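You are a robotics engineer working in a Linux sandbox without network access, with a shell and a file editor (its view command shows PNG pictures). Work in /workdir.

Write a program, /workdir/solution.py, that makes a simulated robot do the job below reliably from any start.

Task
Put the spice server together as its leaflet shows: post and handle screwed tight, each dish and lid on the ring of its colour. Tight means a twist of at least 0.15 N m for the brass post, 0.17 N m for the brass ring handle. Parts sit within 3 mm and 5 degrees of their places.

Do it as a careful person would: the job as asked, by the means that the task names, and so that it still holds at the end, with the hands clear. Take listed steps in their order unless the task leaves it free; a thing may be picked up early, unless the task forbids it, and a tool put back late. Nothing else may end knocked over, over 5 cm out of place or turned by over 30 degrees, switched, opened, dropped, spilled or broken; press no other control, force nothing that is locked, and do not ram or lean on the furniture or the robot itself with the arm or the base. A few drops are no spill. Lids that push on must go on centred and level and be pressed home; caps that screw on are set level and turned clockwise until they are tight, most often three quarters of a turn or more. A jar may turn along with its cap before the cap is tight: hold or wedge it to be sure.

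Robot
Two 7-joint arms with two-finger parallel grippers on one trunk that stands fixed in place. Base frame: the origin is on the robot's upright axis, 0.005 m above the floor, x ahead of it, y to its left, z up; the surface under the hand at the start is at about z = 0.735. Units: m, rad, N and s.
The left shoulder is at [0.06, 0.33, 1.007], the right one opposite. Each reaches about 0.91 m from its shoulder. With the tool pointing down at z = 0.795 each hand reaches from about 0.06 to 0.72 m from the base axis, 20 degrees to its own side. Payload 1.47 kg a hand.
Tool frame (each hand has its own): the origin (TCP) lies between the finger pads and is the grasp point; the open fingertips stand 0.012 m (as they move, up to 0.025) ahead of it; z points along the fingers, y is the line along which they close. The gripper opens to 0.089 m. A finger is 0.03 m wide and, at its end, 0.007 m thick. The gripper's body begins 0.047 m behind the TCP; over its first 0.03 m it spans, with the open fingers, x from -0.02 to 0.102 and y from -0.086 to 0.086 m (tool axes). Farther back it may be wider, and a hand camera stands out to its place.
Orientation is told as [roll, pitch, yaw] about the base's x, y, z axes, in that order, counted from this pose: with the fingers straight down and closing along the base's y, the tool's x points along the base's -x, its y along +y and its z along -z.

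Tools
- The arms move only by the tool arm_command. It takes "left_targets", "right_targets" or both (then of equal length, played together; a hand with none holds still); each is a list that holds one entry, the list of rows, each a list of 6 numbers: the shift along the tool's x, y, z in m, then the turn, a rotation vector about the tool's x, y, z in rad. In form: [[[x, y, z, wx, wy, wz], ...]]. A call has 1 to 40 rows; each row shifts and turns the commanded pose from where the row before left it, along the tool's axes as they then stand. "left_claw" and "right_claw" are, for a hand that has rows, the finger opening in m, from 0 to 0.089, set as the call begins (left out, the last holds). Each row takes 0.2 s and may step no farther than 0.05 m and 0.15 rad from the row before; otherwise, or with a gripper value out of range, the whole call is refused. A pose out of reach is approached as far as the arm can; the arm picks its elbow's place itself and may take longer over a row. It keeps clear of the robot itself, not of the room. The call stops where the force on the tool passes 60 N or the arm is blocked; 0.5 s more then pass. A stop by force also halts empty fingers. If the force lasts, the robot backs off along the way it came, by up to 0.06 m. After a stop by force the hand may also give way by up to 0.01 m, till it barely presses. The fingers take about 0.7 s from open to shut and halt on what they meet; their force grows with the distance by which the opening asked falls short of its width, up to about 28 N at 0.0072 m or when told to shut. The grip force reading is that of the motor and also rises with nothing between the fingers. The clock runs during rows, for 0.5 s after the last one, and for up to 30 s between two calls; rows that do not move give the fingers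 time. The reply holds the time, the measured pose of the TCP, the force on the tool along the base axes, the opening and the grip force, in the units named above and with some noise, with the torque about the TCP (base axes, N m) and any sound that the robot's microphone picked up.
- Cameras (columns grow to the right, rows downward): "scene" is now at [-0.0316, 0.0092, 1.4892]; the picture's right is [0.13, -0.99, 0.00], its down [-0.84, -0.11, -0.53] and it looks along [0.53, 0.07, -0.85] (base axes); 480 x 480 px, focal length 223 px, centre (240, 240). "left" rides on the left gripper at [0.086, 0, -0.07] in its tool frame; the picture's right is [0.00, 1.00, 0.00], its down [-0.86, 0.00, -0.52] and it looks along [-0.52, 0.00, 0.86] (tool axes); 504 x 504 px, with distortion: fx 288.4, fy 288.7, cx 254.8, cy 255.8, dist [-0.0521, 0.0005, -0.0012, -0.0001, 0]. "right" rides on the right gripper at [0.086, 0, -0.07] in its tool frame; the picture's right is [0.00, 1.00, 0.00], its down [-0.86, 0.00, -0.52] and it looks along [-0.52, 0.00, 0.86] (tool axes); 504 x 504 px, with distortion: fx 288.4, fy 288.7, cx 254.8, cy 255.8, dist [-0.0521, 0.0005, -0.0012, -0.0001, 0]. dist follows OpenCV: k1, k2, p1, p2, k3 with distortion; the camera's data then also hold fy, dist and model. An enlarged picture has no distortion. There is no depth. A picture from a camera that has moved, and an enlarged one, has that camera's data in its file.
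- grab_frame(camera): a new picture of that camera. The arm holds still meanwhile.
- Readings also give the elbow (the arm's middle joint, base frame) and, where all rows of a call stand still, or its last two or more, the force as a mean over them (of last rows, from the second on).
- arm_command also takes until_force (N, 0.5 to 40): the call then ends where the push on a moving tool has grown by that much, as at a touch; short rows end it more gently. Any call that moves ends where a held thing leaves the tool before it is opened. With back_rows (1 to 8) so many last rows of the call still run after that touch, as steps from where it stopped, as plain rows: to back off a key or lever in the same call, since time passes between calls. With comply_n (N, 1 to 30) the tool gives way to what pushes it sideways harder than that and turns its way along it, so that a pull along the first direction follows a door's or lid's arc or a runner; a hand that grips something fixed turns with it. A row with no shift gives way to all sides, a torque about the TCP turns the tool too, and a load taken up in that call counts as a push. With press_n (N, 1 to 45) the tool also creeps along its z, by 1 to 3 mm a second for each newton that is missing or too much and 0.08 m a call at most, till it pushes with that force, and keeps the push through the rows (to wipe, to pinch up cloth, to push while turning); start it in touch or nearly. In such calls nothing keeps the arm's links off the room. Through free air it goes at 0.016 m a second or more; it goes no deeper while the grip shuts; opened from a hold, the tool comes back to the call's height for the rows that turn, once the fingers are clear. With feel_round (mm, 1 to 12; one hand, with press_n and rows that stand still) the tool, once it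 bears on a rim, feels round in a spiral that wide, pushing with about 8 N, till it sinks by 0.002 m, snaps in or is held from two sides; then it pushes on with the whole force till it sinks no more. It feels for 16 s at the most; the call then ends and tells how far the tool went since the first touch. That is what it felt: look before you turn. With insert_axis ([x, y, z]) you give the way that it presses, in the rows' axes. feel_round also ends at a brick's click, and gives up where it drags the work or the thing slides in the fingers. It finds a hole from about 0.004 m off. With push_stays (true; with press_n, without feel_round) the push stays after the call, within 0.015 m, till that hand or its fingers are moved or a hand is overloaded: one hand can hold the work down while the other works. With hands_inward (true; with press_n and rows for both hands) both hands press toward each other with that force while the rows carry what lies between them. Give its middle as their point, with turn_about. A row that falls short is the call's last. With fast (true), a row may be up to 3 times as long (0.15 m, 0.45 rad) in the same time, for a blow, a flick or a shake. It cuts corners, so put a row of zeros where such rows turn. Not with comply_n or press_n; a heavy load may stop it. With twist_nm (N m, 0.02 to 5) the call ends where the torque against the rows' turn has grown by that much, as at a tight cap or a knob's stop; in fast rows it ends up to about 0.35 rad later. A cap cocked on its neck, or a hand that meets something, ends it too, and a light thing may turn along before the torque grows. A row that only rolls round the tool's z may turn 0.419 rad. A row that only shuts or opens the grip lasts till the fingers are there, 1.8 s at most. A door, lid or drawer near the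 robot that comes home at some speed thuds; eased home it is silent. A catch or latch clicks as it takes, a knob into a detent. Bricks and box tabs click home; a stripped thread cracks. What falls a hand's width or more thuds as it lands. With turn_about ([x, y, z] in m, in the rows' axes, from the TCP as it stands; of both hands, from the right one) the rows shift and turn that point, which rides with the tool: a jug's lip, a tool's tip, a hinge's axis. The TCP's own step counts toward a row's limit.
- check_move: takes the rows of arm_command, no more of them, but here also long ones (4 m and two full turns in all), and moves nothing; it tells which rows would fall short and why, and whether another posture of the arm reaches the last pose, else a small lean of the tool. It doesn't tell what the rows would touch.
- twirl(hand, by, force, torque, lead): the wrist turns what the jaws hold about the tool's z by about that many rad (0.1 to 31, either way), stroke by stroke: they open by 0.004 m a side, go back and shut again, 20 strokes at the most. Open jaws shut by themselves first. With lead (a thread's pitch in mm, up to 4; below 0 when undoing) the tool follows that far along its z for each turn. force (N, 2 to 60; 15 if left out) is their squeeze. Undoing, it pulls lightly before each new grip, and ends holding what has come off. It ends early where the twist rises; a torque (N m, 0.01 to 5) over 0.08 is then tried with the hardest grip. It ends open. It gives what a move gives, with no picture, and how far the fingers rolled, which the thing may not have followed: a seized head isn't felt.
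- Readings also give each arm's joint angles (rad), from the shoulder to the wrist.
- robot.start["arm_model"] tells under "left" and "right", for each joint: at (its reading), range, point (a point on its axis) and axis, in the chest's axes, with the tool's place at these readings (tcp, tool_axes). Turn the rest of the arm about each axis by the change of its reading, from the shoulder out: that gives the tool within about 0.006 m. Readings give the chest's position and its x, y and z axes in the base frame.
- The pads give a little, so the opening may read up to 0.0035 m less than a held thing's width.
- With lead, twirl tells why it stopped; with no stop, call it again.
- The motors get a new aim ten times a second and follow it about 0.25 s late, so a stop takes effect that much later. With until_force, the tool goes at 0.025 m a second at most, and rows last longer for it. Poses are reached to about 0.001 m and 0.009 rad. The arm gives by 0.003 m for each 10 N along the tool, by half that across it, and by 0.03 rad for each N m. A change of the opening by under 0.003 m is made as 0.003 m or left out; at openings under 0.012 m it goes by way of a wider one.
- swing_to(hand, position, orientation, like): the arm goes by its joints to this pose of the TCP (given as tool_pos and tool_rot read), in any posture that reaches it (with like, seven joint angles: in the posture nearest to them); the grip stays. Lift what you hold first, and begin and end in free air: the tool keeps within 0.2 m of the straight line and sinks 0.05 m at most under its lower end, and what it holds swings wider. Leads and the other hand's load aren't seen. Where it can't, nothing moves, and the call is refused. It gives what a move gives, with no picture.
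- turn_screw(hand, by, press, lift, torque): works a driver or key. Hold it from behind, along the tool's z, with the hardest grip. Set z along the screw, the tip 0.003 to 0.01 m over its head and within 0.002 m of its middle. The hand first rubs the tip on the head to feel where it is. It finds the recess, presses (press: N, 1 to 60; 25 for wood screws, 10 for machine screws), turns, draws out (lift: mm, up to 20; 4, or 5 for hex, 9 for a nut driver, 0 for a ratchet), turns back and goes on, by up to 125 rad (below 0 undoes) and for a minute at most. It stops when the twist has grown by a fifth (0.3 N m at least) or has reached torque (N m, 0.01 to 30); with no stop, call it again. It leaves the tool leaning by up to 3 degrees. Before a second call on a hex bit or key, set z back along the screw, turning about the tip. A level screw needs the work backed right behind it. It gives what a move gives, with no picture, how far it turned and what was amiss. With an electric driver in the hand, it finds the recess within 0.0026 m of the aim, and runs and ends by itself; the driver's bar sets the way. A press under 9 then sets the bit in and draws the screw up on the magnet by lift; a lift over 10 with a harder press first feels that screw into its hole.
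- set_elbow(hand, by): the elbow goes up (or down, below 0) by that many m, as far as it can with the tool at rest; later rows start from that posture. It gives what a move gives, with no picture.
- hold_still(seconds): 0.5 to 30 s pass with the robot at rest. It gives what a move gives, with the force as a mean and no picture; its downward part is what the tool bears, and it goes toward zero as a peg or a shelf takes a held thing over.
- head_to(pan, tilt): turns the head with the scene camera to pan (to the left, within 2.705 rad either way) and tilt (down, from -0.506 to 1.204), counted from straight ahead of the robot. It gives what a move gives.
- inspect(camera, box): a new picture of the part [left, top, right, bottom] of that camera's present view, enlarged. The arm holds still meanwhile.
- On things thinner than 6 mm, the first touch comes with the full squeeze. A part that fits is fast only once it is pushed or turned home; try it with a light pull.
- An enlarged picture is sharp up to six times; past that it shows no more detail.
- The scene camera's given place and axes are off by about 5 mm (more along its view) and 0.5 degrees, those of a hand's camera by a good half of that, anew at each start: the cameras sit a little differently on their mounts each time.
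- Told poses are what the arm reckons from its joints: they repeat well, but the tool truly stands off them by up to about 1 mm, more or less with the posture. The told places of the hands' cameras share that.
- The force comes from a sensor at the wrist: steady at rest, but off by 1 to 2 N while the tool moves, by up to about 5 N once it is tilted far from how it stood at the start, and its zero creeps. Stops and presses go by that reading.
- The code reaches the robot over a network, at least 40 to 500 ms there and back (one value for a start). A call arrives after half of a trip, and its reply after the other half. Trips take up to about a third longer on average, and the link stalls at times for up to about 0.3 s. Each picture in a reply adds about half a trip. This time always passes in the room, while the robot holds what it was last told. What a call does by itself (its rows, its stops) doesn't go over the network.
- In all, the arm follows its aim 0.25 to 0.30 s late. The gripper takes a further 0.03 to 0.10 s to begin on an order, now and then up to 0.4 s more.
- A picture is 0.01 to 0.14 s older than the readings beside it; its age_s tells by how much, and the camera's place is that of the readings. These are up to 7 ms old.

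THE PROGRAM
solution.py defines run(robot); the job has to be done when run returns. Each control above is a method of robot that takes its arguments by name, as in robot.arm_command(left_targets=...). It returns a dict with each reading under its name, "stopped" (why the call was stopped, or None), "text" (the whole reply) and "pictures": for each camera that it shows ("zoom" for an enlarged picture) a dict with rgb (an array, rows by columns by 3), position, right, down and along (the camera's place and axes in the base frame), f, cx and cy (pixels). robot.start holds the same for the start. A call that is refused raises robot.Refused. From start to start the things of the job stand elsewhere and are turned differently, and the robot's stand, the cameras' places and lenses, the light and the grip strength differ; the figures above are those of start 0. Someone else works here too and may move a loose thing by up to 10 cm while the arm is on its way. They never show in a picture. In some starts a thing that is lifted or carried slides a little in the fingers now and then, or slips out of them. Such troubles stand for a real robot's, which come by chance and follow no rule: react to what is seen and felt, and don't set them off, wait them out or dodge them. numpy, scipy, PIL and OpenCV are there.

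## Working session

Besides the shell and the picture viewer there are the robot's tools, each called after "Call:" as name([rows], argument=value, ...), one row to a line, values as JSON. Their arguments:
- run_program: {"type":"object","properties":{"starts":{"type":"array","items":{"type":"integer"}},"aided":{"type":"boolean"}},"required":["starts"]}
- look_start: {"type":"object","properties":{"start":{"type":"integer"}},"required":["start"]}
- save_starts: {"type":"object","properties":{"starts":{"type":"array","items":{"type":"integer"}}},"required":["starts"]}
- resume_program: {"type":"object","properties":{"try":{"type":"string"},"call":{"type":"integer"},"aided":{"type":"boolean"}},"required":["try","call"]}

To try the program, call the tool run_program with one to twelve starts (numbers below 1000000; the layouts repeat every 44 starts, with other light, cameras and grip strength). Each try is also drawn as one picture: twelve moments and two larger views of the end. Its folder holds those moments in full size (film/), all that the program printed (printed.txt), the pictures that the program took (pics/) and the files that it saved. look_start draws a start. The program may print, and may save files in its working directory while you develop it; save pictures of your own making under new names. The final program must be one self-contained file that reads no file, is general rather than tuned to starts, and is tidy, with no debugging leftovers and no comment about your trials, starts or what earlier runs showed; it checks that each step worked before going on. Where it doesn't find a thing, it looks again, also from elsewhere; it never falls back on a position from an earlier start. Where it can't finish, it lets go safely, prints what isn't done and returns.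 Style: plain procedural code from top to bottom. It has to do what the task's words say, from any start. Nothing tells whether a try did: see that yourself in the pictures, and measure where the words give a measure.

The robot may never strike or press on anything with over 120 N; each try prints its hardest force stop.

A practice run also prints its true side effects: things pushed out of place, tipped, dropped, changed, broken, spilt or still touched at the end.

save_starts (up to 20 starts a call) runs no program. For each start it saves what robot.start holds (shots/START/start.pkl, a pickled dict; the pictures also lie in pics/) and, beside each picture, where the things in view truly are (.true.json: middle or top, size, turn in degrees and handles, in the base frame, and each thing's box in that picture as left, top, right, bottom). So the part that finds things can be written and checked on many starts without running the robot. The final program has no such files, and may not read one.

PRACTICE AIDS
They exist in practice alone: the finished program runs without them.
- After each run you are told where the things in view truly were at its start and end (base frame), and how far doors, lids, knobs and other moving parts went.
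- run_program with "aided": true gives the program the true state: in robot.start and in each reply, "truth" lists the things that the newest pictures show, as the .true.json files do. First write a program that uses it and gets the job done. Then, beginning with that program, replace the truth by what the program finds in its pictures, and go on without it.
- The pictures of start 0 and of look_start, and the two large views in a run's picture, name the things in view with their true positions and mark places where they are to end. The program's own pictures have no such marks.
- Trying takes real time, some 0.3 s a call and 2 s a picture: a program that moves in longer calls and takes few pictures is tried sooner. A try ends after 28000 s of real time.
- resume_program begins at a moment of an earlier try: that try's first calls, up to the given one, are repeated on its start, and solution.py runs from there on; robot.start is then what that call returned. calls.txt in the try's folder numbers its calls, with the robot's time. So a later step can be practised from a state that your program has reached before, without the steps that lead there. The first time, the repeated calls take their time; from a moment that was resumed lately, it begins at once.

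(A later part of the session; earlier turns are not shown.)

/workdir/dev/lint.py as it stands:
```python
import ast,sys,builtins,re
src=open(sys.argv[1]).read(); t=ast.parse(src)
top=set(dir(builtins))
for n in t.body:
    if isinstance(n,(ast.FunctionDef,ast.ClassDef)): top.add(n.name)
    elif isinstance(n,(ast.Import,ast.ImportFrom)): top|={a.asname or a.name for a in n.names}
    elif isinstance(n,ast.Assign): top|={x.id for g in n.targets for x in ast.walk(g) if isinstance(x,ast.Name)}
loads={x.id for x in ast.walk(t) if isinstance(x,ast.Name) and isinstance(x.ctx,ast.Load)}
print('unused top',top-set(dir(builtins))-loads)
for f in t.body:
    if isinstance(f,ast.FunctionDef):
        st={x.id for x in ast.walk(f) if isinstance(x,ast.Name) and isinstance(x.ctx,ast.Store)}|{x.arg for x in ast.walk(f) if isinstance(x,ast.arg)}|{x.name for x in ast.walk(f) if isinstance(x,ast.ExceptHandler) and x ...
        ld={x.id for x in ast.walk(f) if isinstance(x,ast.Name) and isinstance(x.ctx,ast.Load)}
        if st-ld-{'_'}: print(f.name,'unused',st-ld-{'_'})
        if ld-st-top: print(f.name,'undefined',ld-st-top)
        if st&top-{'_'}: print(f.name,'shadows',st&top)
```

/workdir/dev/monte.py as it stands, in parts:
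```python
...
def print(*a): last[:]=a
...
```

View /tmp/m.png

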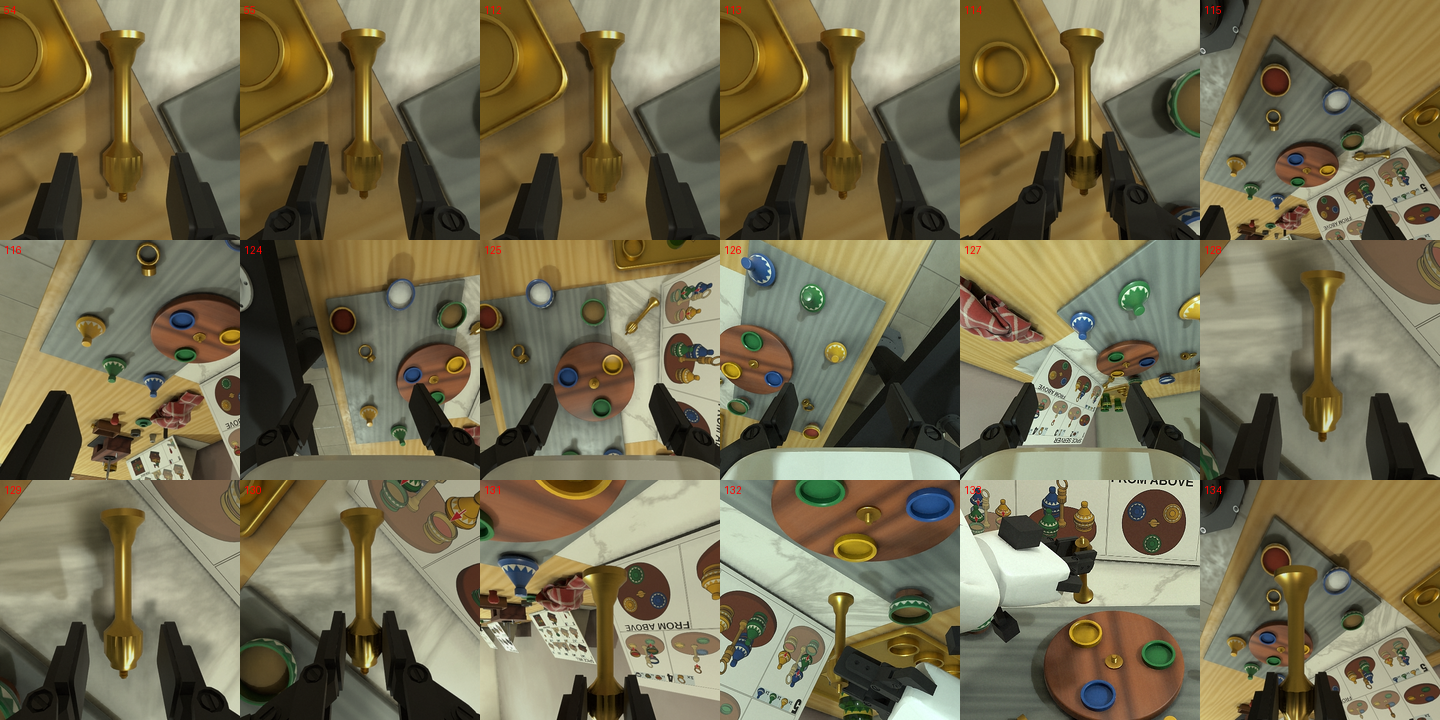

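```bash
cd /workdir && python3 - <<'EOF'
import numpy as np
# stand x,y,turn; blue dish, lid; green dish, lid; yellow dish, lid; post; handle (mm)
T={5310:(533,112,6,476,138,477,138,540,49,539,49,584,149,584,149,533,112,533,112),
5295:(535,127,90,502,71,502,71,599,127,599,126,502,183,502,182,535,127,535,127),
5305:(580,75,-110,626,113,627,113,523,96,523,96,590,16,590,15,580,75,580,75),
5283:(694,58,-104,735,101,735,101,636,71,635,71,711,1,711,2,694,58,694,58),
5287:(605,77,39,543,67,542,67,645,28,646,27,627,137,626,136,605,77,605,77),
5294:(520,42,16,457,57,457,58,538,-21,538,-21,565,88,565,87,520,42,520,42),
5298:(709,154,-176,766,126,766,125,705,217,704,216,656,118,656,118,709,154,709,154),
5317:(660,118,-168,719,98,718,99,647,179,647,179,613,76,614,77,660,118,660,118),
5323:(675,126,-85,702,184,702,185,610,120,611,121,712,72,712,72,675,126,675,126),
5282:(518,91,-85,544,148,544,148,454,84,454,84,554,40,554,40,518,91,518,91),
5296:(607,138,87,570,81,569,80,675,134,675,134,576,198,576,197,607,138,607,138),
5309:(460,175,-175,519,148,519,148,454,241,454,240,406,138,407,137,460,175,460,175)}
for s,t in T.items():
    c=np.array(t[:2]); P=np.reshape(t[3:],(-1,2))-c; d=P[0:6:2]; l=P[1:6:2]
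    a=np.radians(t[2]+np.array([150,-90,30])); ring=np.linalg.norm(d,axis=1).mean()*np.c_[np.cos(a),np.sin(a)]
    print(s,'dish-ring',np.linalg.norm(d-ring,axis=1).round(1),'lid-ring',np.linalg.norm(l-ring,axis=1).round(1),'post,handle',np.linalg.norm(P[6:],axis=1))
EOF
cmp solution.py runs/052_start5294/solution.py && echo "solution.py is the file that ran"; python3 dev/lint.py solution.py; grep -n "open(\|pickle\|truth" solution.py
```

```text
5310 dish-ring [0.7 0.5 0. ] lid-ring [1.6 0.7 0. ] post,handle [0. 0.]
5295 dish-ring [0.7 0.7 0.7] lid-ring [0.7 1.2 1.2] post,handle [0. 0.]
5305 dish-ring [0.6 0.7 0.5] lid-ring [1.2 0.7 0.9] post,handle [0. 0.]
5283 dish-ring [0.4 1.4 0.6] lid-ring [0.4 1.9 1.3] post,handle [0. 0.]
5287 dish-ring [0.5 0.3 1.1] lid-ring [0.5 1.4 1.7] post,handle [0. 0.]
5294 dish-ring [0.7 0.6 0.7] lid-ring [0.3 0.6 1.7] post,handle [0. 0.]
5298 dish-ring [0.2 0.6 0.5] lid-ring [1.1 1.5 0.5] post,handle [0. 0.]
5317 dish-ring [0.8 0.2 0.5] lid-ring [1.5 0.2 1. ] post,handle [0. 0.]
5323 dish-ring [0.9 0.5 0.9] lid-ring [0.5 0.9 0.9] post,handle [0. 0.]
5282 dish-ring [0.7 1.8 0.8] lid-ring [0.7 1.8 0.8] post,handle [0. 0.]
5296 dish-ring [0.1 0.5 0.5] lid-ring [1.5 0.5 1.5] post,handle [0. 0.]
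5309 dish-ring [0.8 0.8 0.7] lid-ring [0.8 0.4 0.8] post,handle [0. 0.]
solution.py is the file that ran
unused top {'run'}
```

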